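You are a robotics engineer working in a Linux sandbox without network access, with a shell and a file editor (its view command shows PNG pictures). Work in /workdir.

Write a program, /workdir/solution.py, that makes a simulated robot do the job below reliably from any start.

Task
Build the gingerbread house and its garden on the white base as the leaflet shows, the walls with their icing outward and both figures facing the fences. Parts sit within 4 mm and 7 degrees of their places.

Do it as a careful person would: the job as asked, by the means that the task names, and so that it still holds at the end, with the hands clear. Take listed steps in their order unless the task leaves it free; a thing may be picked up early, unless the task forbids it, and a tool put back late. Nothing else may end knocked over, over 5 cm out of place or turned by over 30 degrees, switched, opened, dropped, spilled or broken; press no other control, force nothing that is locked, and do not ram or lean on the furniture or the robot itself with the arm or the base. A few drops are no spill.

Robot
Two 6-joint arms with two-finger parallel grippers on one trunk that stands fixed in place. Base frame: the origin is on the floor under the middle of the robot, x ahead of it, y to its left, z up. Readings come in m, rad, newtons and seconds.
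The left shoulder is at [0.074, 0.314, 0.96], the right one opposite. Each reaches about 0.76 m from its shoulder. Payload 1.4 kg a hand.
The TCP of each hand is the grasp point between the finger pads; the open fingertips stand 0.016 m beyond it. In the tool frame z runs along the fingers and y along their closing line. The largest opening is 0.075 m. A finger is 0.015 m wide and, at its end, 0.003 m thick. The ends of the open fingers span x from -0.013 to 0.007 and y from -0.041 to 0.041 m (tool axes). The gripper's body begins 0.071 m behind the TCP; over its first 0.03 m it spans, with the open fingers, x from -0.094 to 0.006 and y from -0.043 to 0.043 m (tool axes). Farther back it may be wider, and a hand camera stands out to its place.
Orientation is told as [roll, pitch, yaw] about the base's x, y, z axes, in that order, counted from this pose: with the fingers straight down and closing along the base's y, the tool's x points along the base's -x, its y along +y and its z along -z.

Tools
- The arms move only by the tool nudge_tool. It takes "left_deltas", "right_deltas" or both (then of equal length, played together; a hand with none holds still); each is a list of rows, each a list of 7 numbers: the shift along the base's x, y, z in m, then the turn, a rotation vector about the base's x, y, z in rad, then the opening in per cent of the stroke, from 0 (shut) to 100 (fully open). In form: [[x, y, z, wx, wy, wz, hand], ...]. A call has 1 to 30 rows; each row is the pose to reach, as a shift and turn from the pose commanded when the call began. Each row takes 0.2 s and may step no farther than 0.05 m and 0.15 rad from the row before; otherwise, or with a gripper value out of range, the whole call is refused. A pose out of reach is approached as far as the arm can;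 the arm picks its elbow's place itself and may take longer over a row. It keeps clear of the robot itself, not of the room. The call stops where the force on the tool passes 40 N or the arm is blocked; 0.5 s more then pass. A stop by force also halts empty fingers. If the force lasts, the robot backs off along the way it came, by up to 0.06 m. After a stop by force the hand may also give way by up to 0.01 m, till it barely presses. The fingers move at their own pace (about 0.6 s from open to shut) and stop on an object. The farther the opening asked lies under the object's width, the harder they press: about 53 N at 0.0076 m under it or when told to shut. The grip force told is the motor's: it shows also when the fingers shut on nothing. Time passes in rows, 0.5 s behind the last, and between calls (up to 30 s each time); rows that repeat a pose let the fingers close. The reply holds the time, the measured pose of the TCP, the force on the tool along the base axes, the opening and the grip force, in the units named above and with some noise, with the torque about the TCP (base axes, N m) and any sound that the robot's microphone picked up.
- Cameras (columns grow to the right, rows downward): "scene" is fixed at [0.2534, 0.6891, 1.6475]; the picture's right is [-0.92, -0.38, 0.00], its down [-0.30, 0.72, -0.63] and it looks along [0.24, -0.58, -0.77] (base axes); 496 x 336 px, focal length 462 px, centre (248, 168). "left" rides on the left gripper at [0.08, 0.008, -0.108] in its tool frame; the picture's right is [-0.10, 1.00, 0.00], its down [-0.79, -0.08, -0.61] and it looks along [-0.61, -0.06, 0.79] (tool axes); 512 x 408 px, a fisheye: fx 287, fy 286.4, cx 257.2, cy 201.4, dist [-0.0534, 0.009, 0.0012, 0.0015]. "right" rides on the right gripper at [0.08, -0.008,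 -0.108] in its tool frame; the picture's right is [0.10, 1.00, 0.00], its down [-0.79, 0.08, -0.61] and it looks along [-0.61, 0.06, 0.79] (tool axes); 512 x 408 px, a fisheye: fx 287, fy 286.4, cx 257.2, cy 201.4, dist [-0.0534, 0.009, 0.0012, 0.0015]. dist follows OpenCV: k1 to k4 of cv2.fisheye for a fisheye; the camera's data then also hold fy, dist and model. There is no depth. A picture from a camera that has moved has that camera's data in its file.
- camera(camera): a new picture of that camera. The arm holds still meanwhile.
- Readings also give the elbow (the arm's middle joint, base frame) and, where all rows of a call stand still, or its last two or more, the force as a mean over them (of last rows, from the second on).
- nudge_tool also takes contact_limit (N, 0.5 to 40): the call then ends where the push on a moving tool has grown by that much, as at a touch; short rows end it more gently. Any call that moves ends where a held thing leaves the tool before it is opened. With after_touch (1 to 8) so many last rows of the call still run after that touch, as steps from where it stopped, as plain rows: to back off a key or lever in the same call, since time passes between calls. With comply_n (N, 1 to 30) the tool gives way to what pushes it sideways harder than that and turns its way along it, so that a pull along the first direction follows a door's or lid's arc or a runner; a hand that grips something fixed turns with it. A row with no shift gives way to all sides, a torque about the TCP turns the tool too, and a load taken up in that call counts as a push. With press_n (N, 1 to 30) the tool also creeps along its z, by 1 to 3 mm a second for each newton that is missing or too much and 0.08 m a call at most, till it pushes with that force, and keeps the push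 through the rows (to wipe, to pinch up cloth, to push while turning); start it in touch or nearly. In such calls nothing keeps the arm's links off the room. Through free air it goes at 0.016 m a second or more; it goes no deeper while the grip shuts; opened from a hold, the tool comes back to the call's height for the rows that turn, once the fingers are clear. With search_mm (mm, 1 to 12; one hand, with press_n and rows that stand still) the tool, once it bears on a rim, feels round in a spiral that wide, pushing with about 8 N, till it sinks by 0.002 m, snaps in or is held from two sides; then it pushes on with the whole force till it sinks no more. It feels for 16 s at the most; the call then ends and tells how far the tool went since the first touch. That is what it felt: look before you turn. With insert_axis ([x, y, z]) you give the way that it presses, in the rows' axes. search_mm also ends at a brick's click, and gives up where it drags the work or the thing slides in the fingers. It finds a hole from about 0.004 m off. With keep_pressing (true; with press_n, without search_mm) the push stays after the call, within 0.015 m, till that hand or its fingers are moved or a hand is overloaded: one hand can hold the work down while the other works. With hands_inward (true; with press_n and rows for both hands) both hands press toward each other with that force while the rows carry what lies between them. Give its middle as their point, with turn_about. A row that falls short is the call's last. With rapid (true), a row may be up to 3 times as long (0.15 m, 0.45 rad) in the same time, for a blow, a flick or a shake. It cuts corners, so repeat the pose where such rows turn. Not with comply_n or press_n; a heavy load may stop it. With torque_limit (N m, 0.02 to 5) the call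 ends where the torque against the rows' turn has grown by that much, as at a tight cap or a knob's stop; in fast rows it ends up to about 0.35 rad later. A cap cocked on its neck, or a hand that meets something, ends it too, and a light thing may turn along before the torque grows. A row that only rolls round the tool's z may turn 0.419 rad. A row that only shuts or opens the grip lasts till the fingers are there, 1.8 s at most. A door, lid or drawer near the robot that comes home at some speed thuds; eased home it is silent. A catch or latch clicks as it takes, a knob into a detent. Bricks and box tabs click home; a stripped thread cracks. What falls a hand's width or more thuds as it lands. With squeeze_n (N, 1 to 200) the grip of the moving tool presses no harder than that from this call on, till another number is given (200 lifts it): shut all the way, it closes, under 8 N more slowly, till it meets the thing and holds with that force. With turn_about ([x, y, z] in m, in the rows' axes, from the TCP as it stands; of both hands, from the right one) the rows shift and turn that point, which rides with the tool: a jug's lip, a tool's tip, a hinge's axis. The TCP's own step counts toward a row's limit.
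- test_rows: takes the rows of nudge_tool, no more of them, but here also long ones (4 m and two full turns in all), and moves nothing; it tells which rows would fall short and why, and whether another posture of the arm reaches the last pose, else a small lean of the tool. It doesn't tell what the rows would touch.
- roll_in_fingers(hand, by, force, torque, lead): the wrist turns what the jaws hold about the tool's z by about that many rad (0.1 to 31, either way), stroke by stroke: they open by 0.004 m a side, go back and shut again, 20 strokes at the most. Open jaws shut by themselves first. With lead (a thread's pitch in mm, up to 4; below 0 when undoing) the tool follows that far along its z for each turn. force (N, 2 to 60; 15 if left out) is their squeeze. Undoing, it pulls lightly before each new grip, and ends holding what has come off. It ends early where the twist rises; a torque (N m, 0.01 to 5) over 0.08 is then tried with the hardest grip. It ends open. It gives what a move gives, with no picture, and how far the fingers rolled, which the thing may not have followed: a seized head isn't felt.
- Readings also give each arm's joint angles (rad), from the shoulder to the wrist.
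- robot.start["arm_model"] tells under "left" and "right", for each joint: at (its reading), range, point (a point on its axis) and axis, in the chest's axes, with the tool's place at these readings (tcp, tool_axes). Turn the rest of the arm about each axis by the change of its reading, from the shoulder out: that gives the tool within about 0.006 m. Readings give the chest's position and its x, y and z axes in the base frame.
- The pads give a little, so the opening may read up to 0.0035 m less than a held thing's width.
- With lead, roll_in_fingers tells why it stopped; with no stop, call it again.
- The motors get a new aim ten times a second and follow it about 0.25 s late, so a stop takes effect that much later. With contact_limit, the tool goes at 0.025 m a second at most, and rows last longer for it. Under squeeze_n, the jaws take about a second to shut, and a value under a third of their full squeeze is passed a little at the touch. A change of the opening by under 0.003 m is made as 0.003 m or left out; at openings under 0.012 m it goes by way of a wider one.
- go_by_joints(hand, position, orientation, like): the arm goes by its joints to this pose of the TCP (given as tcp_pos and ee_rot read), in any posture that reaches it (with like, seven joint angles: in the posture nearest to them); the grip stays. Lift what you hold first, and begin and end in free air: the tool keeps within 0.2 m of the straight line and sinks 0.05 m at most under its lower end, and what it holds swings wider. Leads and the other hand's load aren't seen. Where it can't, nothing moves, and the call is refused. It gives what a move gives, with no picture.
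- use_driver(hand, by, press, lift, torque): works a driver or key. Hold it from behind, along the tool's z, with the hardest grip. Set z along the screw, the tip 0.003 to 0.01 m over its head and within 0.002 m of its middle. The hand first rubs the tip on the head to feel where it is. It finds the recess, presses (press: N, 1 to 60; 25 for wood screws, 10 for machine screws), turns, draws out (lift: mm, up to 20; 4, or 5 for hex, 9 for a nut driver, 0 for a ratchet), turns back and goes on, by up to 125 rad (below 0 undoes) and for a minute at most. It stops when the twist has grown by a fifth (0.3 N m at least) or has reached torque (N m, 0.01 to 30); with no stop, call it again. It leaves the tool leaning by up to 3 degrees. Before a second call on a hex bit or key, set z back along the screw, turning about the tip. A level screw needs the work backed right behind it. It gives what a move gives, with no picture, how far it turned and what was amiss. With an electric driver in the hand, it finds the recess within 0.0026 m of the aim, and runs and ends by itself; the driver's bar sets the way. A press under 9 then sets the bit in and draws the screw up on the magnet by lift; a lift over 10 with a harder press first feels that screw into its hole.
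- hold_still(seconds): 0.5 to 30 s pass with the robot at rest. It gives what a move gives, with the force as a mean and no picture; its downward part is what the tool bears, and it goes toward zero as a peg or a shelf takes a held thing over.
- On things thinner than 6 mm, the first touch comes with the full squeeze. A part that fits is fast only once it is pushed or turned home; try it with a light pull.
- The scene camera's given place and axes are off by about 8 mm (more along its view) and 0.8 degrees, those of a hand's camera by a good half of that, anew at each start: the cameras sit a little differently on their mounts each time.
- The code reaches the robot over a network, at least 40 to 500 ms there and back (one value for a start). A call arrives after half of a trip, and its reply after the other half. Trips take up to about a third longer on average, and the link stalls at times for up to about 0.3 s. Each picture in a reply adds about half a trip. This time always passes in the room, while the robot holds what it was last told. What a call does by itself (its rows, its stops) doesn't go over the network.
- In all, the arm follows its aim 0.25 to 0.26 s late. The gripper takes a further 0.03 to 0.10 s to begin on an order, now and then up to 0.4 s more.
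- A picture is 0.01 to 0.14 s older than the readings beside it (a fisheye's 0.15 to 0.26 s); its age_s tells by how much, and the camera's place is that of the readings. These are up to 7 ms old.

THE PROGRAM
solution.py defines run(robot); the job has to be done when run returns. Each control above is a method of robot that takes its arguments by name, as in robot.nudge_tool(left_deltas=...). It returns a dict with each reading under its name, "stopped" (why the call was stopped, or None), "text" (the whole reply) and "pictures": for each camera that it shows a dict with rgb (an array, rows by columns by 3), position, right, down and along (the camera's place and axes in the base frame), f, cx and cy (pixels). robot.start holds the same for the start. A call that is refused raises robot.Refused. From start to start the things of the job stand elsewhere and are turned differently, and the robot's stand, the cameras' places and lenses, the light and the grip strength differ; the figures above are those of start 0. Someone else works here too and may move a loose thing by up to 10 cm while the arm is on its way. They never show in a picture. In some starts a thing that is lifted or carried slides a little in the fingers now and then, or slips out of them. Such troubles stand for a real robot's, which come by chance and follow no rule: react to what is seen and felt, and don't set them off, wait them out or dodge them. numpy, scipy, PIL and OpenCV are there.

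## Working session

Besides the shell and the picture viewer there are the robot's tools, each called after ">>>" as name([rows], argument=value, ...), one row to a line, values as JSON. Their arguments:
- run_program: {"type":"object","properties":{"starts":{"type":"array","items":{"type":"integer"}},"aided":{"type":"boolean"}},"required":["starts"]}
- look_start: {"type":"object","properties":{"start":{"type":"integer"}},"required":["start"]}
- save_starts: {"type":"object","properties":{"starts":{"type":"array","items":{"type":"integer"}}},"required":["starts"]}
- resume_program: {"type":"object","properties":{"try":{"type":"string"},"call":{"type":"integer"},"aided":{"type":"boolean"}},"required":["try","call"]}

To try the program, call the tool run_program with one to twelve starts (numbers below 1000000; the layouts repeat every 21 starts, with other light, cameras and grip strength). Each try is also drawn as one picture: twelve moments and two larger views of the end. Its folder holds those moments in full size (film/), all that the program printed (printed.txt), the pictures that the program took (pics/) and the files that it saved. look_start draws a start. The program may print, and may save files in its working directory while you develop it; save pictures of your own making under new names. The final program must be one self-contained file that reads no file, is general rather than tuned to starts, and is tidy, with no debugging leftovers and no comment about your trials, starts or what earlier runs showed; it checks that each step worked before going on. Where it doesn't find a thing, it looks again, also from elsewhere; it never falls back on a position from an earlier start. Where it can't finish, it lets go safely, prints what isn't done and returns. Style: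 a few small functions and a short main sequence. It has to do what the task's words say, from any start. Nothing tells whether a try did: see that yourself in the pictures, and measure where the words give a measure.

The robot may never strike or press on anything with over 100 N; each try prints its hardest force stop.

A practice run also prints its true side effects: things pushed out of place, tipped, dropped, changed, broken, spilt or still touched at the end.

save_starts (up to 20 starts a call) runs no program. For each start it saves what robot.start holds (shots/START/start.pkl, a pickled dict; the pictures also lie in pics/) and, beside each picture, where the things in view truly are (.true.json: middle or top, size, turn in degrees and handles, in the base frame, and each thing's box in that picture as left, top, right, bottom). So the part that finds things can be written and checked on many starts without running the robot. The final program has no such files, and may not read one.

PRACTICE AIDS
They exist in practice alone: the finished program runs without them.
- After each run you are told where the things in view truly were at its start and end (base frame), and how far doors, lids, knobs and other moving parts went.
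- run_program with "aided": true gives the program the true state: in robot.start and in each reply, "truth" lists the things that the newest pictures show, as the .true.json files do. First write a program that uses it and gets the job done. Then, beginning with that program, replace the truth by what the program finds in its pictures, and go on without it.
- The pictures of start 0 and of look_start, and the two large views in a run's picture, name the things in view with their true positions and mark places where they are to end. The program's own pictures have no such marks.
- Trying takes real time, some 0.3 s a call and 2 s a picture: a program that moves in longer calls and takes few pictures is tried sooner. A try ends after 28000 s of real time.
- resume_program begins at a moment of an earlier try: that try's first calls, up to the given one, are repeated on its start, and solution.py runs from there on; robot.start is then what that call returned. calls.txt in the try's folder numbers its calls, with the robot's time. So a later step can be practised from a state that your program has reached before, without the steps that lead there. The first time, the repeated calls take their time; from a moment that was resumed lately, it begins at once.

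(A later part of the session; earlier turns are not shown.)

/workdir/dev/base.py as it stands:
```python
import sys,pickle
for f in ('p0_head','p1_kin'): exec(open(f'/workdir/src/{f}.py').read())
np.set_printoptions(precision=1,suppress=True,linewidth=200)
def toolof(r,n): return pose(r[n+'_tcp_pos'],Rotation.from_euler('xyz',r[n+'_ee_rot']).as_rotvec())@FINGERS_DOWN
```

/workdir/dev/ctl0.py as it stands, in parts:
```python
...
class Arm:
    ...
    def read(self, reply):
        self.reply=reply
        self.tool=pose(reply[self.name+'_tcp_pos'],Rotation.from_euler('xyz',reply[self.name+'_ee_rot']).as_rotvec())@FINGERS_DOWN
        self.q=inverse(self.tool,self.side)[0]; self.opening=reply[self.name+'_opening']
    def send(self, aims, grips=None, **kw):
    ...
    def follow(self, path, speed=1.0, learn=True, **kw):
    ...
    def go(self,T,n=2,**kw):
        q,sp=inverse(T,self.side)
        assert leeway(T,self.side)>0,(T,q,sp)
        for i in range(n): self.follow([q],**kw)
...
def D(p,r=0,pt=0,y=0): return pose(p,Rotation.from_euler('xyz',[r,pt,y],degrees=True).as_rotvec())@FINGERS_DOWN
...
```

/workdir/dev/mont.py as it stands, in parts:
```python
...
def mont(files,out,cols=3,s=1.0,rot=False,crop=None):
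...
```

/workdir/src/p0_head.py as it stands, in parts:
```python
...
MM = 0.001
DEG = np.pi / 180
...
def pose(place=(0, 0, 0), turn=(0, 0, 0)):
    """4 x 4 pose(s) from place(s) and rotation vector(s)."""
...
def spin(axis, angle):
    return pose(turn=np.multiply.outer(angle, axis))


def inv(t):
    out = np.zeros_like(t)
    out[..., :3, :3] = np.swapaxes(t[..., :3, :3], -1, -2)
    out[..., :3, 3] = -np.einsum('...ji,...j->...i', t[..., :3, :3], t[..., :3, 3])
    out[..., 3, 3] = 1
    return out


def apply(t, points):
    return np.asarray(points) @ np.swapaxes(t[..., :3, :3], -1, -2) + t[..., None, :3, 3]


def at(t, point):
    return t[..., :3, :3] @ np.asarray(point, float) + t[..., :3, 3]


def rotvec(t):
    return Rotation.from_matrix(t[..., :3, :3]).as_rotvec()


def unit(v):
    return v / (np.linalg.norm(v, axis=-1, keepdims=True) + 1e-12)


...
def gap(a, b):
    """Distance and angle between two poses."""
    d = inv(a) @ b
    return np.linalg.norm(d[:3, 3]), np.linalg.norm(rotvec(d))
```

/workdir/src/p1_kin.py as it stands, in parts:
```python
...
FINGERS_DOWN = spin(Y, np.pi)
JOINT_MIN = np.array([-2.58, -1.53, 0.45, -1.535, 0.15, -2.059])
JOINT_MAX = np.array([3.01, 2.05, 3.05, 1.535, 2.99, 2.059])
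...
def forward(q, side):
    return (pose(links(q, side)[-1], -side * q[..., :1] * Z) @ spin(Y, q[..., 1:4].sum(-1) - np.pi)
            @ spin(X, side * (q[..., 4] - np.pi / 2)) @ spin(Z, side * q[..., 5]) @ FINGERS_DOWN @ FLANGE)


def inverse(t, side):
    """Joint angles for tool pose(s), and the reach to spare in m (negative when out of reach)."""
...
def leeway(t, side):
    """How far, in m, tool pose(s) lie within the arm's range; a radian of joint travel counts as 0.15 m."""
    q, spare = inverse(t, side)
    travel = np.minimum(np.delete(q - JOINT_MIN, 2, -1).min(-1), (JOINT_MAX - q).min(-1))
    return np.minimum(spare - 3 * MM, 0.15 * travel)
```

```bash
cd /workdir && cat src/p0_head.py src/p1_kin.py dev/ctl0.py > solution.py && cat >> solution.py <<'EOF'
def run(robot):
    L=Arm(robot,'left');R=Arm(robot,'right')
    R.go(D([0.25,-0.45,1.0]),1)
    f=open('out.txt','w')
    def show(tag): print(tag,L.reply['clock'],'q',(L.q-q0)*1e3,'lead',(L.aim-L.q)*1e3,'p',(L.tool[:3,3]-T[:3,3])*1e3,file=f)
    T=D([0.52,0.1,0.9],-20,-20)@spin(Z,1.2);q0=inverse(T,1)[0]
    L.follow([q0],speed=0.8);show('arrive')
    for i in range(5): L.read(robot.hold_still(seconds=0.5));show('hold')
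    for i in range(3): L.send(np.array([L.aim]));show('same')
    L.read(robot.hold_still(seconds=5));show('hold5')
    for j,step in enumerate([3,8,6,4,4,3]):
        for s in [1]*7+[-1]*7:
            L.send(np.array([L.aim+np.eye(6)[j]*s*step*MM]));show('J%d %+d'%(j+1,s*step))
EOF
```

```text
(no output)
```

>>> run_program(starts=[3])

```text
start 3: the program ran to its end; ended at 124 s after 95 calls; force stops 0; side effects: none; picture: runs/011_start3/film.png
truly, at the start (base frame, m): gingerbread gable middle [0.635, 0.195, 0.807], turned -90.0 degrees; gingerbread wall middle [0.525, 0.195, 0.784], turned -90.0 degrees; gingerbread roof panel middle [0.537, -0.298, 0.764], turned 0.0 degrees; gingerbread figure middle [0.41, 0.237, 0.787], turned -90.0 degrees; wafer fence middle [0.38, 0.005, 0.772], turned -90.0 degrees; gingerbread gable middle [0.58, 0.195, 0.807], turned -90.0 degrees; gingerbread wall middle [0.47, 0.195, 0.784], turned -90.0 degrees; gingerbread roof panel middle [0.647, -0.298, 0.764], turned 0.0 degrees; gingerbread figure middle [0.41, 0.153, 0.787], turned -90.0 degrees; wafer fence middle [0.38, -0.105, 0.772], turned -90.0 degrees; chocolate chimney middle [0.416, -0.354, 0.772], turned -84.0 degrees; forked tree half middle [0.38, -0.215, 0.792], turned -90.0 degrees; pointed tree half middle [0.38, -0.318, 0.799], turned -90.0 degrees; peppermint stick middle [0.45, -0.335, 0.787], turned -90.0 degrees; pastry board middle [0.52, -0.05, 0.754], turned -90.0 degrees; grooved house base middle [0.56, -0.05, 0.763], turned -90.0 degrees
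truly, at the end (base frame, m): gingerbread gable middle [0.635, 0.195, 0.807], turned -90.0 degrees; gingerbread wall middle [0.525, 0.195, 0.784], turned -90.0 degrees; gingerbread roof panel middle [0.537, -0.298, 0.764], turned 0.0 degrees; gingerbread figure middle [0.41, 0.237, 0.787], turned -90.0 degrees; wafer fence middle [0.38, 0.005, 0.772], turned -90.0 degrees; gingerbread gable middle [0.58, 0.195, 0.807], turned -90.0 degrees; gingerbread wall middle [0.47, 0.195, 0.784], turned -90.0 degrees; gingerbread roof panel middle [0.647, -0.298, 0.764], turned 0.0 degrees; gingerbread figure middle [0.41, 0.153, 0.787], turned -90.0 degrees; wafer fence middle [0.38, -0.105, 0.772], turned -90.0 degrees; chocolate chimney middle [0.416, -0.354, 0.772], turned -84.0 degrees; forked tree half middle [0.38, -0.215, 0.792], turned -90.0 degrees; pointed tree half middle [0.38, -0.318, 0.799], turned -90.0 degrees; peppermint stick middle [0.45, -0.335, 0.787], turned -90.0 degrees; pastry board middle [0.52, -0.05, 0.754], turned -90.0 degrees; grooved house base middle [0.56, -0.05, 0.763], turned -90.0 degrees
```

```bash
cd /workdir && cat $(ls -d runs/* | tail -1)/out.txt
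```

```text
arrive 8.5 q [  1.4  -2.7   9.2 -10.   -4.8  -3.8] lead [  4.6  20.7 -21.2  -2.   -5.2  -6.2] p [-0.5 -1.3 -0.9]
hold 10.0 q [ 2.  -2.6  8.7 -9.5 -5.  -4.2] lead [  4.   20.6 -20.7  -2.5  -5.   -5.8] p [-0.6 -1.6 -0.8]
hold 11.5 q [ 2.1 -2.1  7.8 -9.1 -5.  -4.1] lead [  3.9  20.1 -19.8  -2.9  -5.   -5.9] p [-0.5 -1.7 -0.8]
hold 12.9 q [ 2.2 -1.5  6.9 -8.8 -4.9 -4. ] lead [  3.8  19.5 -18.9  -3.2  -5.1  -6. ] p [-0.4 -1.8 -0.8]
hold 14.4 q [ 2.8 -1.   6.5 -9.  -4.7 -3.4] lead [  3.2  19.  -18.5  -3.   -5.3  -6.6] p [-0.4 -2.1 -0.9]
hold 15.8 q [ 2.4 -1.2  6.7 -9.6 -5.5 -3.4] lead [  3.6  19.2 -18.7  -2.4  -4.5  -6.6] p [-0.3 -2.1 -0.8]
same 17.0 q [ 2.6 -1.1  6.4 -9.5 -5.4 -3.2] lead [  3.4  19.1 -18.4  -2.5  -4.6  -6.8] p [-0.3 -2.2 -0.8]
same 18.1 q [ 2.5 -0.4  5.3 -8.7 -6.4 -5.1] lead [  3.5  18.4 -17.3  -3.3  -3.6  -4.9] p [-0.2 -2.3 -0.8]
same 19.3 q [  3.   -1.8   7.9 -11.6  -4.8  -4.4] lead [  3.   19.8 -19.9  -0.4  -5.2  -5.6] p [-0.2 -2.3 -0.8]
hold5 25.2 q [ 3.4  1.8  2.6 -9.9 -4.6 -4. ] lead [  2.6  16.2 -14.6  -2.1  -5.4  -6. ] p [ 0.5 -2.8 -0.9]
J1 +3 26.5 q [  5.4   1.    0.2 -10.   -4.4  -3.8] lead [  3.6  17.  -12.2  -2.   -5.6  -6.2] p [ 0.8 -4.   0.3]
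J1 +3 27.7 q [  9.3   1.2   0.7 -10.7  -4.4  -3.9] lead [  2.7  16.8 -12.7  -1.3  -5.6  -6.1] p [ 0.  -5.8  0.1]
J1 +3 28.9 q [ 11.    2.4  -0.2 -10.7  -5.5  -6. ] lead [  4.   15.6 -11.8  -1.3  -4.5  -4. ] p [-0.2 -6.8 -0.2]
J1 +3 30.0 q [ 14.3   2.6  -0.9 -10.2  -5.4  -5.8] lead [  3.7  15.4 -11.1  -1.8  -4.6  -4.2] p [-0.8 -8.3 -0.1]
J1 +3 31.4 q [ 17.8   3.8  -2.  -10.4  -5.1  -5.3] lead [  3.2  14.2 -10.   -1.6  -4.9  -4.7] p [ -1.3 -10.   -0.3]
J1 +3 32.6 q [21.7  3.4 -0.7 -9.5 -7.4 -7.4] lead [  2.3  14.6 -11.3  -2.5  -2.6  -2.6] p [ -2.7 -11.9  -0.6]
J1 +3 33.8 q [24.9  5.9 -2.6 -9.  -5.  -6.2] lead [ 2.1 12.1 -9.4 -3.  -5.  -3.8] p [ -3.  -13.1  -1.2]
J1 -3 34.9 q [ 24.9   5.1  -1.3 -10.8  -4.1  -6.8] lead [ -0.9  12.9 -10.7  -1.2  -5.9  -3.2] p [ -2.8 -13.   -1.1]
J1 -3 36.1 q [21.6  4.9 -2.3 -9.7 -4.3 -7.1] lead [-0.6 13.1 -9.7 -2.3 -5.7 -2.9] p [ -2.1 -11.5  -0.8]
J1 -3 37.3 q [20.6  5.3 -3.2 -9.1 -4.2 -7.1] lead [-2.6 12.7 -8.8 -2.9 -5.8 -2.9] p [ -1.8 -11.1  -0.7]
J1 -3 38.5 q [18.8  6.3 -4.9 -7.9 -5.5 -9.6] lead [-3.8 11.7 -7.1 -4.1 -4.5 -0.4] p [ -1.3 -10.5  -0.7]
J1 -3 39.6 q [ 17.9   5.2  -2.2 -10.8  -4.5 -10.2] lead [-5.9 12.8 -9.8 -1.2 -5.5  0.2] p [-1.  -9.9 -0.8]
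J1 -3 40.8 q [17.1  5.3 -3.6 -9.9 -3.5 -8.2] lead [-8.1 12.7 -8.4 -2.1 -6.5 -1.8] p [-0.7 -9.5 -0.5]
J1 -3 42.0 q [ 11.4   4.6  -1.3 -11.1  -4.7 -10.6] lead [ -5.4  13.4 -10.7  -0.9  -5.3   0.6] p [ 0.2 -6.9 -0.8]
J2 +8 43.2 q [  9.5  13.4  -5.2 -11.9  -6.5  -9.8] lead [-3.5 12.6 -6.8 -0.1 -3.5 -0.2] p [ 1.1 -6.6 -3.7]
J2 +8 44.4 q [10.5 18.7 -8.3 -8.9 -5.1 -9. ] lead [-4.5 15.3 -3.7 -3.1 -4.9 -1. ] p [ 0.8 -6.8 -5.5]
J2 +8 45.6 q [10.5 28.9 -9.6 -9.8 -5.  -9. ] lead [-4.5 13.1 -2.4 -2.2 -5.  -1. ] p [  0.7  -6.7 -10. ]
J2 +8 46.7 q [ 10.3  36.3  -8.6 -13.6  -3.5  -9.1] lead [-4.3 13.7 -3.4  1.6 -6.5 -0.9] p [  0.9  -6.4 -13.6]
J2 +8 47.9 q [ 10.8  42.6  -8.7 -15.   -3.4  -9.3] lead [-4.8 15.4 -3.3  3.  -6.6 -0.7] p [  0.7  -6.6 -16.5]
J2 +8 49.1 q [ 10.2  46.2  -8.2 -14.4  -4.8  -9.4] lead [-4.2 19.8 -3.8  2.4 -5.2 -0.6] p [  0.2  -6.3 -18.5]
J2 +8 50.3 q [ 10.8  58.5  -8.9 -13.2  -3.3  -9.5] lead [-4.8 15.5 -3.1  1.2 -6.7 -0.5] p [ -0.8  -5.9 -24.3]
J2 -8 51.4 q [ 10.5  57.7  -9.3 -11.4  -4.7  -7.9] lead [-4.5  8.3 -2.7 -0.6 -5.3 -2.1] p [ -1.1  -5.9 -23.9]
J2 -8 52.6 q [ 10.6  57.7 -10.9 -10.9  -4.1  -9.3] lead [-4.6  0.3 -1.1 -1.1 -5.9 -0.7] p [ -0.7  -6.  -23.4]
J2 -8 53.9 q [  9.6  58.3 -11.8 -11.2  -5.2 -10. ] lead [-3.6 -8.3 -0.2 -0.8 -4.8 -0. ] p [ -0.3  -5.8 -23.4]
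J2 -8 55.0 q [  9.   57.1 -11.7 -12.1  -6.2  -9.7] lead [ -3.  -15.1  -0.3   0.1  -3.8  -0.3] p [  0.   -5.8 -22.8]
J2 -8 56.1 q [  9.8  52.2 -10.  -13.   -5.4  -9.6] lead [ -3.8 -18.2  -2.    1.   -4.6  -0.4] p [  0.   -6.1 -20.9]
J2 -8 57.3 q [  9.3  47.7  -8.6 -15.2  -5.2 -10.3] lead [ -3.3 -21.7  -3.4   3.2  -4.8   0.3] p [  0.6  -6.  -19. ]
J2 -8 58.5 q [  9.   36.4  -8.1 -15.4  -5.4  -9.7] lead [ -3.  -18.4  -3.9   3.4  -4.6  -0.3] p [  1.3  -6.2 -13.7]
J3 +6 59.6 q [ 10.3  33.7  -1.5 -18.1  -3.4  -9.1] lead [ -4.3 -15.7  -4.5   6.1  -6.6  -0.9] p [  0.2  -6.1 -14.3]
J3 +6 60.8 q [  9.   32.9   0.4 -14.1  -6.5  -9.7] lead [ -3.  -14.9  -0.4   2.1  -3.5  -0.3] p [ -1.   -5.4 -14.8]
J3 +6 62.0 q [  8.5  33.    6.  -16.4  -6.9 -10.3] lead [ -2.5 -15.    0.    4.4  -3.1   0.3] p [ -1.9  -4.8 -16.5]
J3 +6 63.2 q [  8.8  31.7   9.4 -17.5  -4.6  -8.9] lead [ -2.8 -13.7   2.6   5.5  -5.4  -1.1] p [ -2.4  -4.3 -16.9]
J3 +6 64.3 q [  9.7  32.6  15.6 -16.5  -4.6  -8.8] lead [ -3.7 -14.6   2.4   4.5  -5.4  -1.2] p [ -4.5  -3.9 -19.4]
J3 +6 65.5 q [  8.   31.   28.3 -17.1  -5.9 -10.8] lead [ -2.  -13.   -4.3   5.1  -4.1   0.8] p [ -7.3  -1.9 -22.6]
J3 +6 66.7 q [ 10.4  29.7  29.7 -17.4  -5.4  -9.5] lead [ -4.4 -11.7   0.3   5.4  -4.6  -0.5] p [ -8.   -2.8 -22.4]
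J3 -6 67.8 q [  8.1  29.8  30.  -16.4  -5.1  -9.3] lead [ -2.1 -11.8  -6.    4.4  -4.9  -0.7] p [ -7.8  -1.6 -22.6]
J3 -6 69.0 q [  8.   30.2  28.1 -14.6  -5.9 -11.2] lead [ -2.  -12.2 -10.1   2.6  -4.1   1.2] p [ -7.7  -1.7 -22.3]
J3 -6 70.1 q [  7.7  30.5  19.9 -12.7  -7.7 -11.3] lead [ -1.7 -12.5  -7.9   0.7  -2.3   1.3] p [ -6.   -2.6 -20. ]
J3 -6 71.2 q [  7.   29.7  17.2 -14.9  -7.7  -9. ] lead [ -1.  -11.7 -11.2   2.9  -2.3  -1. ] p [ -4.7  -2.9 -18.6]
J3 -6 72.5 q [  7.9  29.3  15.6 -16.4  -6.1  -9.2] lead [ -1.9 -11.3 -15.6   4.4  -3.9  -0.8] p [ -4.   -3.4 -17.8]
J3 -6 73.6 q [  7.9  29.8   4.8 -14.9  -6.9  -9. ] lead [ -1.9 -11.8 -10.8   2.9  -3.1  -1. ] p [ -1.6  -4.6 -14.7]
J3 -6 74.8 q [  7.2  29.1   0.4 -15.   -6.7  -9.7] lead [ -1.2 -11.1 -12.4   3.   -3.3  -0.3] p [ -0.2  -4.8 -12.9]
J4 +4 75.9 q [  8.3  27.5   1.5 -16.   -5.3  -9.4] lead [ -2.3  -9.5 -13.5   8.   -4.7  -0.6] p [ -0.3  -5.1 -12.4]
J4 +4 77.1 q [  7.5  28.7   0.3 -14.5  -6.6  -9.5] lead [ -1.5 -10.7 -12.3  10.5  -3.4  -0.5] p [ -0.3  -4.9 -12.7]
J4 +4 78.2 q [ 7.7 29.6 -6.  -4.6 -6.2 -9. ] lead [ -1.7 -11.6  -6.    4.6  -3.8  -1. ] p [ -0.9  -4.7 -11.9]
J4 +4 79.4 q [ 7.6 29.8 -7.2 -3.6 -6.3 -9.1] lead [ -1.6 -11.8  -4.8   7.6  -3.7  -0.9] p [ -0.8  -4.7 -11.7]
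J4 +4 80.6 q [ 8.2 28.5 -4.9 -4.6 -6.  -8.6] lead [ -2.2 -10.5  -7.1  12.6  -4.   -1.4] p [ -1.2  -4.8 -11.7]
J4 +4 81.8 q [ 8.4 28.6 -5.3  5.8 -5.2 -9.1] lead [ -2.4 -10.6  -6.7   6.2  -4.8  -0.9] p [ -3.3  -3.8 -12.4]
J4 +4 83.0 q [ 8.5 26.7 -3.2  3.4 -4.5 -8.4] lead [-2.5 -8.7 -8.8 12.6 -5.5 -1.6] p [ -3.2  -3.8 -12. ]
J4 -4 84.2 q [ 9.1 27.2 -3.8  5.5 -4.9 -8.4] lead [-3.1 -9.2 -8.2  6.5 -5.1 -1.6] p [ -3.7  -4.  -12.2]
J4 -4 85.3 q [ 7.9 29.6 -9.6 10.  -7.5 -9.5] lead [ -1.9 -11.6  -2.4  -2.   -2.5  -0.5] p [ -3.2  -4.  -11.8]
J4 -4 86.5 q [  8.6  28.5  -8.2   8.4  -6.6 -10.4] lead [ -2.6 -10.5  -3.8  -4.4  -3.4   0.4] p [ -3.2  -4.2 -11.6]
J4 -4 87.6 q [ 8.5 28.5 -8.6  8.5 -5.9 -8.6] lead [ -2.5 -10.5  -3.4  -8.5  -4.1  -1.4] p [ -3.1  -4.1 -11.5]
J4 -4 88.8 q [ 6.9 27.  -6.4 -0.9 -6.8 -9. ] lead [-0.9 -9.  -5.6 -3.1 -3.2 -1. ] p [ -1.3  -4.2 -10.8]
J4 -4 89.9 q [ 6.8 27.4 -7.  -0.7 -6.9 -9. ] lead [-0.8 -9.4 -5.  -7.3 -3.1 -1. ] p [ -1.2  -4.2 -10.8]
J4 -4 91.0 q [ 6.4 26.9 -7.4 -3.6 -8.  -9.8] lead [-0.4 -8.9 -4.6 -8.4 -2.  -0.2] p [ -0.4  -4.5 -10.2]
J5 +4 92.2 q [  6.1  27.1  -7.7  -3.4  -8.1 -10.1] lead [-0.1 -9.1 -4.3 -8.6  2.1  0.1] p [ -0.3  -4.4 -10.2]
J5 +4 93.3 q [  7.5  26.4  -6.4  -5.   -3.5 -11.2] lead [-1.5 -8.4 -5.6 -7.   1.5  1.2] p [ -0.2  -4.3 -10.2]
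J5 +4 94.5 q [  7.2  26.1  -6.1  -5.8  -3.9 -10.2] lead [-1.2 -8.1 -5.9 -6.2  5.9  0.2] p [ -0.1  -4.3 -10.1]
J5 +4 95.6 q [ 7.8 27.4 -9.3 -2.8 -0.4 -9.5] lead [-1.8 -9.4 -2.7 -9.2  6.4 -0.5] p [ 0.1 -4.1 -9.9]
J5 +4 96.8 q [ 7.5 25.5 -6.  -6.3 -1.3 -9. ] lead [-1.5 -7.5 -6.  -5.7 11.3 -1. ] p [ 0.1 -4.1 -9.8]
J5 +4 98.0 q [ 5.7 26.5 -9.  -5.7 10.1 -8.3] lead [ 0.3 -8.5 -3.  -6.3  3.9 -1.7] p [ 1.8 -1.8 -9.3]
J5 +4 99.2 q [ 7.  26.2 -7.  -8.9 11.2 -8.7] lead [-1.  -8.2 -5.  -3.1  6.8 -1.3] p [ 1.8 -2.3 -9.6]
J5 -4 100.4 q [ 7.  26.2 -7.3 -8.5 11.2 -8.7] lead [-1.  -8.2 -4.7 -3.5  2.8 -1.3] p [ 1.8 -2.3 -9.5]
J5 -4 101.6 q [  7.1  26.7  -8.  -10.1   9.6  -9.6] lead [-1.1 -8.7 -4.  -1.9  0.4 -0.4] p [ 2.2 -2.8 -9.4]
J5 -4 102.8 q [ 7.6 26.6 -8.1 -9.9  9.9 -9.1] lead [-1.6 -8.6 -3.9 -2.1 -3.9 -0.9] p [ 2.1 -3.  -9.3]
J5 -4 103.9 q [ 9.8 26.3 -8.1 -9.6  8.5 -8.7] lead [-3.8 -8.3 -3.9 -2.4 -6.5 -1.3] p [ 1.5 -4.2 -9.2]
J5 -4 105.1 q [ 8.  26.6 -9.8 -8.2  8.6 -8.6] lead [ -2.   -8.6  -2.2  -3.8 -10.6  -1.4] p [ 2.  -3.4 -8.9]
J5 -4 106.2 q [  8.9  26.4  -7.6 -11.3   6.3  -9.8] lead [ -2.9  -8.4  -4.4  -0.7 -12.3  -0.2] p [ 1.8 -4.2 -9.3]
J5 -4 107.5 q [ 9.  26.  -9.6 -9.3  0.1 -8.5] lead [ -3.   -8.   -2.4  -2.7 -10.1  -1.5] p [ 1.4 -5.3 -8.6]
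J6 +3 108.7 q [ 8.  26.5 -9.6 -9.2 -0.6 -8.7] lead [-2.  -8.5 -2.4 -2.8 -9.4  1.7] p [ 1.5 -4.9 -8.9]
J6 +3 109.8 q [  8.5  26.   -8.4 -10.8   0.7  -7.1] lead [ -2.5  -8.   -3.6  -1.2 -10.7   3.1] p [ 1.5 -5.  -8.9]
J6 +3 111.0 q [  6.6  26.4  -8.9 -10.8  -2.9  -0.9] lead [-0.6 -8.4 -3.1 -1.2 -7.1 -0.1] p [ 1.5 -4.8 -9. ]
J6 +3 112.2 q [  8.2  25.   -7.3 -12.5  -1.3  -0.1] lead [-2.2 -7.  -4.7  0.5 -8.7  2.1] p [ 1.3 -5.3 -8.7]
J6 +3 113.3 q [  8.1  25.4  -7.9 -12.3  -1.4  -0.2] lead [-2.1 -7.4 -4.1  0.3 -8.6  5.2] p [ 1.4 -5.3 -8.7]
J6 +3 114.5 q [  8.1  25.3  -8.2 -11.9  -1.4  -0.2] lead [-2.1 -7.3 -3.8 -0.1 -8.6  8.2] p [ 1.4 -5.3 -8.6]
J6 +3 115.7 q [  7.3  26.7 -11.3  -8.5  -2.4   6.2] lead [-1.3 -8.7 -0.7 -3.5 -7.6  4.8] p [ 1.2 -5.2 -8.6]
J6 -3 116.9 q [  7.3  26.7 -11.3  -8.5  -2.4   6.2] lead [-1.3 -8.7 -0.7 -3.5 -7.6  1.8] p [ 1.2 -5.2 -8.6]
J6 -3 118.1 q [  7.3  26.2 -10.6  -9.4  -1.7   6.3] lead [-1.3 -8.2 -1.4 -2.6 -8.3 -1.3] p [ 1.3 -5.1 -8.5]
J6 -3 119.3 q [  6.5  25.7  -9.5 -10.8  -4.7   3.5] lead [-0.5 -7.7 -2.5 -1.2 -5.3 -1.5] p [ 1.4 -5.2 -8.5]
J6 -3 120.5 q [  6.5  25.7  -9.5 -10.8  -4.7   3.5] lead [-0.5 -7.7 -2.5 -1.2 -5.3 -4.5] p [ 1.4 -5.2 -8.5]
J6 -3 121.6 q [  6.5  25.6  -9.8 -10.4  -4.7   3.5] lead [-0.5 -7.6 -2.2 -1.6 -5.3 -7.5] p [ 1.4 -5.2 -8.4]
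J6 -3 122.8 q [  8.5  26.1  -9.7 -10.5  -3.3   0.3] lead [-2.5 -8.1 -2.3 -1.5 -6.7 -7.3] p [ 1.2 -5.8 -8.6]
J6 -3 123.9 q [  8.   27.  -11.6  -9.4  -3.5  -0.2] lead [-2.  -9.  -0.4 -2.6 -6.5 -9.8] p [ 1.5 -5.7 -8.5]
```

```bash
cd /workdir && cat > dev/ctl1.py <<'EOF'

import pickle
np.set_printoptions(precision=1,suppress=True,linewidth=200)
LOG=[]
class Arm:
    def __init__(self, robot, name):
        self.robot, self.name, self.side = robot, name, 1 if name == 'left' else -1
        self.band = np.array([4,18,14,5,6,5])*MM
        self.read(robot.start); self.sent=self.tool.copy(); self.aim=self.q.copy(); self.grip=100
    def read(self, reply):
        self.reply=reply
        self.tool=pose(reply[self.name+'_tcp_pos'],Rotation.from_euler('xyz',reply[self.name+'_ee_rot']).as_rotvec())@FINGERS_DOWN
        self.q=inverse(self.tool,self.side)[0]; self.opening=reply[self.name+'_opening']
    def between(self,a,b,pace):
        d,w=gap(forward(a,self.side),forward(b,self.side))
        n=int(max(1,np.ceil(max(d/0.04,w/0.13,abs(b-a).max()/0.15)/pace)))
        return list(a+(b-a)*(np.arange(n)[:,None]+1)/n)
    def send(self, aims, grip=None, **kw):
        aims=np.clip(aims,JOINT_MIN-[0,0,0.1,0,0,0],JOINT_MAX)
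        aims=np.array([s for a,b in zip([self.aim,*aims],aims) for s in self.between(a,b,1)])
        T=forward(aims,self.side)
        if grip is not None: self.grip=grip
        for i in range(0,len(T),30):
            t=T[i:i+30]
            rows=np.c_[t[:,:3,3]-self.sent[:3,3],rotvec(t@inv(self.sent)),np.full(len(t),self.grip)]
            r=self.robot.nudge_tool(**{self.name+'_deltas':rows.tolist()},**kw)
            self.read(r);self.sent=t[-1];self.aim=aims[i:i+30][-1]
            LOG.append(('send',self.name,aims[i:i+30],r))
            if r['stopped'] or 'out of reach' in r['text']: print('STOP',r['stopped'],[l for l in r['text'].split('\n') if 'reach' in l])
    def aims(self,path,pace):
        lead=np.clip(self.aim-self.q,-self.band,self.band);aims=[]
        for a,b,p in zip([self.q,*path],path,np.broadcast_to(pace,len(path))):
            lead=np.where(abs(b-a)>0.002,np.sign(b-a)*self.band,lead)
            aims+=[s+lead for s in self.between(a,b,p)]
        return aims
    def follow(self, path, pace=0.7, relax=False, **kw):
        aims=self.aims(path,pace)
        if relax: aims+=[aims[-1]]*2+[path[-1]]
        self.send(np.array(aims),**kw)
    def snap(self,tag=''):
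        r=self.robot.camera(camera=self.name);LOG.append(('snap',self.name,tag,self.reply,r));return r
    def go(self,T,**kw):
        q,sp=inverse(T,self.side)
        assert leeway(T,self.side)>0,(T,q,sp)
        self.follow([q],**kw)
    def err(self,T):
        return np.r_[(self.tool[:3,3]-T[:3,3])*1000,rotvec(self.tool@inv(T))*1000]
    def jaws(self,g,**kw): self.send(np.array([self.aim]),g,**kw)
def D(p,r=0,pt=0,y=0): return pose(p,Rotation.from_euler('xyz',[r,pt,y],degrees=True).as_rotvec())@FINGERS_DOWN
def dump(): pickle.dump(LOG,open('log.pkl','wb'))
EOF
cat src/p0_head.py src/p1_kin.py dev/ctl1.py > solution.py && cat >> solution.py <<'EOF'
PTS=np.array([[x,y,z] for x,y,z in [(0,.04,.016),(0,-.04,.016),(-.09,.06,-.07),(-.09,-.06,-.07),(.01,.07,-.07),(.01,-.07,-.07),(.095,0,-.1),(-.04,0,-.2)]])
def safe(T,o):
    P=apply(T,PTS)
    return (P[...,2].min()>0.885) and (P[...,0].max()<o[0]+0.17) and P[...,0].min()>0.2
def run(robot):
    w=[e['centre'] for e in robot.start['truth'] if 'gable' in e['name']]
    o=np.array([np.mean([c[0] for c in w])-0.0475,w[0][1]-0.245,0.774])
    rng=np.random.default_rng(1)
    L=Arm(robot,'left');R=Arm(robot,'right')
    for A in (L,R): A.go(D([0.25,0.45*A.side,1.0]))
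    f=open('out.txt','w')
    for pace,run_up in ((0.1,0.02),(0.25,0.02),(0.05,0.012),(0.6,0.02)):
        E=[]
        for k in range(7):
            T=D(np.array([0.52,0.1,0.9])+rng.normal(size=3)*0.002,-20,-20)@spin(Z,1.2);q=inverse(T,1)[0]
            d=inverse(pose([0,0,0.015])@T,1)[0]-q;d=np.sign(d)*np.maximum(abs(d),run_up)
            L.follow([q+d,q+d,q],pace=[0.7,0.7,pace],relax=True);E.append(np.r_[L.err(T),(L.q-q)*1e3])
        print(pace,run_up,d*1e3,'\n',np.array(E),'\nstd',np.std(E[1:],0),file=f)
    L.go(D([0.25,0.45,1.0]))
    for A in (L,R):
        home=A.q.copy()
        A.go(D([0.33,0.3*A.side,1.0]))
        n=0
        while n<32:
            p=np.r_[o[:2]+rng.uniform([-0.2,-0.2],[0.12,0.2])+[0,0.08*A.side],rng.uniform(0.9,1.0)]
            T=pose(p)@spin(X,-A.side*rng.uniform(-0.5,1.0))@spin(Y,-rng.uniform(-0.2,0.9))@FINGERS_DOWN@spin(Z,rng.uniform(-2,2))
            if leeway(T,A.side)<0.01: continue
            c=at(T,[0.08,0,-0.108]);d=T[:3,:3]@unit(np.array([-0.35,0,0.94]))
            if unit(o-c)@d<np.cos(25*DEG): continue
            q=inverse(T,A.side)[0]
            if not all(safe(forward(A.q+(q-A.q)*s,A.side),o) for s in np.linspace(0.1,1,12)): continue
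            A.follow([q],pace=0.9,relax=True);A.snap('cal');n+=1
            if n%4==0:
                q2=q+rng.choice([-1,1],6)*0.015
                if leeway(forward(q2,A.side),A.side)>0: A.follow([q2],relax=True);A.snap('near')
        A.go(D([0.33,0.3*A.side,1.04]));A.follow([home])
    dump()
EOF
```

```text
(no output)
```

>>> run_program(starts=[14,3], aided=true)

```text
start 14: the program crashed; ended at 256 s after 112 calls; force stops 0; side effects: none; picture: runs/012_start14/film.png
truly, at the start (base frame, m): gingerbread gable middle [0.585, 0.245, 0.807], turned -90.0 degrees; gingerbread wall middle [0.475, 0.245, 0.784], turned -90.0 degrees; gingerbread roof panel middle [0.487, -0.248, 0.764], turned 0.0 degrees; gingerbread figure middle [0.36, 0.287, 0.787], turned -90.0 degrees; wafer fence middle [0.33, 0.055, 0.772], turned -90.0 degrees; gingerbread gable middle [0.53, 0.245, 0.807], turned -90.0 degrees; gingerbread wall middle [0.42, 0.245, 0.784], turned -90.0 degrees; gingerbread roof panel middle [0.615, -0.237, 0.764], turned 2.0 degrees; gingerbread figure middle [0.36, 0.203, 0.787], turned -90.0 degrees; wafer fence middle [0.33, -0.055, 0.772], turned -90.0 degrees; chocolate chimney middle [0.367, -0.185, 0.772], turned -74.0 degrees; forked tree half middle [0.33, -0.165, 0.792], turned -90.0 degrees; pointed tree half middle [0.33, -0.268, 0.799], turned -90.0 degrees; peppermint stick middle [0.4, -0.285, 0.787], turned -90.0 degrees; pastry board middle [0.47, 0.0, 0.754], turned -90.0 degrees; grooved house base middle [0.51, 0.0, 0.763], turned -90.0 degrees
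truly, at the end (base frame, m): gingerbread gable middle [0.585, 0.245, 0.807], turned -90.0 degrees; gingerbread wall middle [0.475, 0.245, 0.784], turned -90.0 degrees; gingerbread roof panel middle [0.487, -0.248, 0.764], turned 0.0 degrees; gingerbread figure middle [0.36, 0.287, 0.787], turned -90.0 degrees; wafer fence middle [0.33, 0.055, 0.772], turned -90.0 degrees; gingerbread gable middle [0.53, 0.245, 0.807], turned -90.0 degrees; gingerbread wall middle [0.42, 0.245, 0.784], turned -90.0 degrees; gingerbread roof panel middle [0.615, -0.237, 0.764], turned 2.0 degrees; gingerbread figure middle [0.36, 0.203, 0.787], turned -90.0 degrees; wafer fence middle [0.33, -0.055, 0.772], turned -90.0 degrees; chocolate chimney middle [0.367, -0.185, 0.772], turned -74.0 degrees; forked tree half middle [0.33, -0.165, 0.792], turned -90.0 degrees; pointed tree half middle [0.33, -0.268, 0.799], turned -90.0 degrees; peppermint stick middle [0.4, -0.285, 0.787], turned -90.0 degrees; pastry board middle [0.47, 0.0, 0.754], turned -90.0 degrees; grooved house base middle [0.51, 0.0, 0.763], turned -90.0 degrees
Traceback (most recent call last):
  File "solution.py", line 205, in run
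    A.go(D([0.33,0.3*A.side,1.04]));A.follow([home])
    ~~~~^^^^^^^^^^^^^^^^^^^^^^^^^^^
  File "solution.py", line 163, in go
    assert leeway(T,self.side)>0,(T,q,sp)
           ^^^^^^^^^^^^^^^^^^^^^
AssertionError: (array([[-1. ,  0. ,  0. ,  0.3],
       [ 0. ,  1. ,  0. ,  0.3],
       [-0. ,  0. , -1. ,  1. ],
       [ 0. ,  0. ,  0. ,  1. ]]), array([-0. ,  0.2,  1.4,  1.6,  1.6,  0. ]), np.float64(0.08146639224534336))

start 3: the program crashed; ended at 278 s after 112 calls; force stops 0; side effects: none; picture: runs/012_start3/film.png
truly, at the start (base frame, m): gingerbread gable middle [0.635, 0.195, 0.807], turned -90.0 degrees; gingerbread wall middle [0.525, 0.195, 0.784], turned -90.0 degrees; gingerbread roof panel middle [0.537, -0.298, 0.764], turned 0.0 degrees; gingerbread figure middle [0.41, 0.237, 0.787], turned -90.0 degrees; wafer fence middle [0.38, 0.005, 0.772], turned -90.0 degrees; gingerbread gable middle [0.58, 0.195, 0.807], turned -90.0 degrees; gingerbread wall middle [0.47, 0.195, 0.784], turned -90.0 degrees; gingerbread roof panel middle [0.647, -0.298, 0.764], turned 0.0 degrees; gingerbread figure middle [0.41, 0.153, 0.787], turned -90.0 degrees; wafer fence middle [0.38, -0.105, 0.772], turned -90.0 degrees; chocolate chimney middle [0.416, -0.354, 0.772], turned -84.0 degrees; forked tree half middle [0.38, -0.215, 0.792], turned -90.0 degrees; pointed tree half middle [0.38, -0.318, 0.799], turned -90.0 degrees; peppermint stick middle [0.45, -0.335, 0.787], turned -90.0 degrees; pastry board middle [0.52, -0.05, 0.754], turned -90.0 degrees; grooved house base middle [0.56, -0.05, 0.763], turned -90.0 degrees
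truly, at the end (base frame, m): gingerbread gable middle [0.635, 0.195, 0.807], turned -90.0 degrees; gingerbread wall middle [0.525, 0.195, 0.784], turned -90.0 degrees; gingerbread roof panel middle [0.537, -0.298, 0.764], turned 0.0 degrees; gingerbread figure middle [0.41, 0.237, 0.787], turned -90.0 degrees; wafer fence middle [0.38, 0.005, 0.772], turned -90.0 degrees; gingerbread gable middle [0.58, 0.195, 0.807], turned -90.0 degrees; gingerbread wall middle [0.47, 0.195, 0.784], turned -90.0 degrees; gingerbread roof panel middle [0.647, -0.298, 0.764], turned 0.0 degrees; gingerbread figure middle [0.41, 0.153, 0.787], turned -90.0 degrees; wafer fence middle [0.38, -0.105, 0.772], turned -90.0 degrees; chocolate chimney middle [0.416, -0.354, 0.772], turned -84.0 degrees; forked tree half middle [0.38, -0.215, 0.792], turned -90.0 degrees; pointed tree half middle [0.38, -0.318, 0.799], turned -90.0 degrees; peppermint stick middle [0.45, -0.335, 0.787], turned -90.0 degrees; pastry board middle [0.52, -0.05, 0.754], turned -90.0 degrees; grooved house base middle [0.56, -0.05, 0.763], turned -90.0 degrees
Traceback (most recent call last):
  File "solution.py", line 205, in run
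    A.go(D([0.33,0.3*A.side,1.04]));A.follow([home])
    ~~~~^^^^^^^^^^^^^^^^^^^^^^^^^^^
  File "solution.py", line 163, in go
    assert leeway(T,self.side)>0,(T,q,sp)
           ^^^^^^^^^^^^^^^^^^^^^
AssertionError: (array([[-1. ,  0. ,  0. ,  0.3],
       [ 0. ,  1. ,  0. ,  0.3],
       [-0. ,  0. , -1. ,  1. ],
       [ 0. ,  0. ,  0. ,  1. ]]), array([-0. ,  0.2,  1.4,  1.6,  1.6,  0. ]), np.float64(0.08146639224534336))
```

```bash
cd /workdir && cat runs/012_start14/out.txt; grep std runs/012_start3/out.txt
```

```text
0.1 0.02 [  0.  -20.  -45.2  54.5   0.    0. ] 
 [[-0.4 -0.2  1.5  2.1 -3.  -2.   1.8 -3.8  0.5  1.7  2.7 -1.6]
 [-2.6  1.7 -3.4  3.7 10.6  4.1 -1.  -0.1 10.4  0.3  0.6  3.2]
 [-2.1  1.5 -2.   4.4  8.   0.4 -0.9 -0.9  6.7  3.4  0.5 -0.9]
 [-2.4  2.1 -2.4  5.8 10.2  1.5 -1.6 -0.3  6.3  5.7  1.1 -0.6]
 [-2.4  1.7 -4.1  5.6 11.1 -0.9 -1.2  2.4  8.8  1.6 -0.3 -2.2]
 [-2.4  1.3 -1.8  4.4  8.   0.4 -0.2 -1.8  7.3  3.5  0.8 -0.2]
 [-2.7  1.4 -3.   2.9  5.7 -2.8 -0.6 -4.5 17.3 -5.8 -1.1 -3.3]] 
std [0.2 0.3 0.8 1.  1.9 2.1 0.4 2.1 3.8 3.7 0.8 2. ]
0.25 0.02 [  0.  -20.  -45.1  54.4   0.    0. ] 
 [[-3.1  0.4 -1.9  2.5  7.4  2.4  1.9 -4.4 12.4 -1.   1.2  4.2]
 [-1.1  1.3 -0.7  2.   5.4  1.2 -1.6 -0.5  1.7  4.7 -0.6 -0.2]
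 [-2.7  0.4 -2.1  2.5  7.4  2.4  1.6 -2.2  9.8 -0.5  1.1  3.9]
 [-2.7  1.2 -2.1  6.6 11.4 -0.9  0.4  1.   2.9  9.4  1.1 -1.1]
 [-4.5  1.4 -3.6  6.1 13.1  1.3  1.3 -3.9 16.4  1.5  1.5  2.2]
 [-3.6  1.6 -4.5  5.6 11.1  1.1  0.3 -1.6 17.  -3.2  1.2  1. ]
 [-4.1  1.8 -3.5  3.2 12.3 -1.7 -0.8 -4.4 17.4 -0.1 -2.9 -1.4]] 
std [1.1 0.4 1.3 1.8 2.8 1.4 1.1 1.9 6.6 4.1 1.6 1.9]
0.05 0.012 [  0.  -12.  -44.8  54.3   0.    0. ] 
 [[-3.5  0.3 -3.5  7.1 13.4 -1.7  2.7  2.6  5.1  7.3  1.4  0.4]
 [-3.2  0.1 -2.2  8.3 12.8 -3.3  3.1  2.9 -0.7 13.   2.2 -1.2]
 [-2.1  1.4 -3.6  5.3  8.2  2.4 -0.2  1.1  9.9 -1.5  2.4  1.3]
 [-2.8  1.1 -2.3  4.9 10.  -2.5  0.1 -0.5  6.5  5.5 -0.6 -2.4]
 [-2.9  2.  -3.   4.1  8.8  2.9 -1.2 -3.4 14.6 -1.8  1.   1.5]
 [-3.   0.9 -2.7  6.1 13.1  0.3  1.   2.3  2.5  9.5  0.8  1. ]
 [-3.   0.4 -4.1  2.2 12.1  2.3  1.1  1.8 10.1 -0.7 -1.   4.3]] 
std [0.3 0.6 0.7 1.8 1.9 2.4 1.4 2.1 5.1 5.8 1.3 2.2]
0.6 0.02 [  0.  -20.  -44.9  54.3   0.    0. ] 
 [[-0.8  0.3 -1.7  3.4  3.9  0.   0.7  2.2  1.5  1.2  1.7 -0. ]
 [-2.   2.1  0.6  1.   5.2 -0.8 -3.  -6.5  6.5  5.8 -2.7 -3. ]
 [-1.6  0.4 -0.   2.5  7.4  2.4  0.7  0.2 -2.7  9.7  0.7  3.1]
 [-0.8 -0.1 -2.1  2.5  7.4 -1.6  0.5  5.8 -3.4  5.5 -1.1 -0.8]
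 [-1.8  0.3 -3.8  2.   9.2  2.5  0.6  3.8  6.5 -1.7 -0.3  3.6]
 [-1.7  1.1 -0.9  2.9  5.7  1.2 -0.4 -1.8  4.4  3.7  0.7  0.5]
 [-2.1  0.5  0.5  3.2  4.8 -1.4  1.1 -3.9  2.5  7.2  0.7 -0.6]] 
std [0.4 0.7 1.6 0.7 1.5 1.7 1.4 4.3 4.  3.5 1.2 2.3]
std [0.7 0.4 1.2 2.  3.1 1.2 0.8 2.8 4.  2.7 1.3 1.2]
std [1.  1.  1.  2.8 2.9 1.9 3.1 1.1 2.8 1.8 3.  2.1]
std [0.4 0.7 0.5 1.8 0.8 2.8 1.5 1.3 1.5 2.4 1.  3.1]
std [0.8 0.6 1.5 1.6 3.4 2.6 1.4 3.6 2.8 3.6 1.  3. ]
```

```bash
cd /workdir && python3 - <<'EOF'
exec(open('/workdir/dev/base.py').read())
np.set_printoptions(precision=2)
def campose(p):
    t=np.eye(4);t[:3,:3]=Rotation.from_matrix(np.array([p['right'],p['down'],p['along']]).T).as_matrix();t[:3,3]=p['position'];return t
for run in ('008_start3','006_start11'):
  log=pickle.load(open(f'runs/{run}/log.pkl','rb'))
  for e in log:
    if e[0]=='snap':
        c=campose(e[4]['pictures'][e[1]]);t=toolof(e[3],e[1]);m=inv(t)@c
        print(e[1],m[:3,3]*1e3,rotvec(m)*1e3,'cam',c[:3,3]*1e3,rotvec(c)*1e3) if run[2]=='8' else None
for i in range(6):
    s=pickle.load(open(f'/workdir/shots/{i}/start.pkl','rb'))
    for n in ('left','right'):
        p=s['pictures'][n];m=inv(toolof(s,n))@campose(p);print(n,m[:3,3]*1e3,rotvec(m)*1e3,p['f'],p['fy'],p['cx'],p['cy'],p['dist'],p['rgb'].shape)
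    p=s['pictures']['scene'];print({k:v for k,v in p.items() if k not in('rgb','position','right','down','along')})
EOF
```

```text
left [  79.71    8.05 -107.13] [-494.94 -547.81 1601.24] cam [402.9  71.9 904. ] [1453.03 1315.29  646.32]
left [  79.92    8.3  -106.99] [-496.17 -549.39 1601.94] cam [403.2  71.1 895.9] [1433.53 1314.46  643.74]
left [  79.51    8.02 -107.  ] [-498.12 -546.57 1601.07] cam [403.6  75.  891.6] [1441.26 1314.19  642.54]
left [  79.85    7.87 -106.64] [-496.91 -547.03 1602.19] cam [383.3  64.6 894.8] [1441.69 1315.39  642.26]
left [  80.31    7.87 -106.63] [-497.82 -546.61 1601.44] cam [396.7  73.1 891. ] [1443.3  1319.11  643.04]
left [  79.8     7.95 -106.81] [-496.63 -547.39 1602.16] cam [400.6  73.8 893.4] [1440.76 1316.51  645.82]
left [  79.92    7.83 -107.03] [-496.69 -547.19 1601.6 ] cam [406.9  89.5 891.2] [1444.33 1319.14  643.79]
left [  80.16    7.81 -106.49] [-497.83 -546.   1601.82] cam [405.4  72.5 896.1] [1434.45 1314.6   641.64]
left [  79.97    7.79 -106.39] [-498.48 -545.65 1601.68] cam [404.1  75.5 893.1] [1439.96 1318.57  642.62]
left [  79.97    7.86 -106.6 ] [-496.39 -548.45 1602.06] cam [404.   75.1 892.7] [1436.96 1315.57  643.47]
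right [  80.     -6.93 -106.97] [-533.73 -482.48 1414.61] cam [ 187.1 -406.8 1107.3] [1757.36 1943.1   658.76]
left [  80.03    7.73 -106.55] [-496.49 -547.33 1601.32] cam [403.8  74.8 892.7] [1437.85 1314.36  645.42]
right [  80.43   -7.02 -106.56] [-533.92 -484.46 1414.81] cam [ 186.5 -406.7 1107.5] [1760.42 1944.02  657.75]
left [  79.95    7.84 -106.64] [-495.54 -547.29 1601.52] cam [404.   75.6 893. ] [1437.69 1316.66  645.2 ]
right [  80.14   -6.88 -106.74] [-533.26 -483.92 1415.2 ] cam [ 186.8 -406.7 1107.6] [1757.89 1946.64  658.8 ]
left [  80.      7.57 -106.54] [-497.95 -546.36 1601.78] cam [404.2  75.5 893.3] [1436.74 1316.49  645.9 ]
right [  80.23   -6.86 -106.64] [-533.23 -483.46 1414.86] cam [ 186.6 -406.7 1107.6] [1758.62 1946.28  658.53]
right [  80.56   -7.02 -106.8 ] [-534.3  -483.9  1415.71] cam [ 396.  -226.8  996.9] [ -61.75 1804.57 2460.12]
right [  80.52   -7.48 -106.74] [-534.55 -483.26 1414.16] cam [ 394.  -228.3  999.4] [ -45.8  1804.68 2461.72]
left [  79.49    8.31 -106.83] [-494.27 -549.34 1603.53] 287.0 286.4 257.2 201.4 [-0.05  0.01  0.    0.  ] (408, 512, 3)
right [  80.33   -8.7  -107.05] [-530.33 -484.16 1415.94] 287.0 286.4 257.2 201.4 [-0.05  0.01  0.    0.  ] (408, 512, 3)
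{'f': 461.6, 'cx': 248.0, 'cy': 168.0, 'age_s': 0.136}
left [  79.48    7.51 -107.04] [-495.54 -546.6  1601.89] 287.0 286.4 257.2 201.4 [-0.05  0.01  0.    0.  ] (408, 512, 3)
right [  79.82   -6.93 -106.49] [-532.95 -483.32 1415.65] 287.0 286.4 257.2 201.4 [-0.05  0.01  0.    0.  ] (408, 512, 3)
{'f': 445.0, 'cx': 248.0, 'cy': 168.0, 'age_s': 0.101}
left [  80.02    7.09 -106.55] [-496.44 -547.79 1601.57] 287.0 286.4 257.2 201.4 [-0.05  0.01  0.    0.  ] (408, 512, 3)
right [  79.49   -6.94 -106.53] [-534.16 -482.55 1416.38] 287.0 286.4 257.2 201.4 [-0.05  0.01  0.    0.  ] (408, 512, 3)
{'f': 400.0, 'cx': 248.0, 'cy': 168.0, 'age_s': 0.124}
left [  79.66    7.07 -106.63] [-497.52 -546.78 1602.36] 287.0 286.4 257.2 201.4 [-0.05  0.01  0.    0.  ] (408, 512, 3)
right [  80.29   -6.81 -106.72] [-534.83 -482.76 1414.75] 287.0 286.4 257.2 201.4 [-0.05  0.01  0.    0.  ] (408, 512, 3)
{'f': 461.6, 'cx': 248.0, 'cy': 168.0, 'age_s': 0.037}
left [  80.18    7.43 -106.92] [-496.71 -546.79 1601.24] 287.0 286.4 257.2 201.4 [-0.05  0.01  0.    0.  ] (408, 512, 3)
right [  78.9    -7.35 -106.84] [-534.39 -484.16 1414.97] 287.0 286.4 257.2 201.4 [-0.05  0.01  0.    0.  ] (408, 512, 3)
{'f': 461.6, 'cx': 248.0, 'cy': 168.0, 'age_s': 0.056}
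left [  80.14    7.81 -106.4 ] [-497.67 -549.09 1601.18] 287.0 286.4 257.2 201.4 [-0.05  0.01  0.    0.  ] (408, 512, 3)
right [  78.81   -7.38 -106.34] [-535.91 -484.92 1416.08] 287.0 286.4 257.2 201.4 [-0.05  0.01  0.    0.  ] (408, 512, 3)
{'f': 461.6, 'cx': 248.0, 'cy': 168.0, 'age_s': 0.045}
```

```bash
cd /workdir && python3 - <<'EOF'
import cv2,numpy as np,sys
sys.path.insert(0,'dev');from mont import mont
a=cv2.imread('runs/006_start11/pics/011_left.png')[::-1,::-1]
b=cv2.imread('runs/006_start11/pics/069_right.png')[::-1,::-1]
c=cv2.imread('runs/006_start11/pics/042_left.png')[::-1,::-1]
mont([a[200:280,180:290],a[328:408,190:300],a[328:408,320:430],a[190:270,320:430],a[120:200,402:512],b[180:260,20:130],c[70:150,225:335],c[140:220,190:300],b[110:190,30:140]],'tmp/m.png',3,4.5)
mont([f'runs/012_start14/pics/{f}' for f in sorted(__import__('os').listdir('runs/012_start14/pics')) if f.endswith('left.png')][1:13],'tmp/m2.png',4,0.75,True)
EOF
```

```text
(no output)
```

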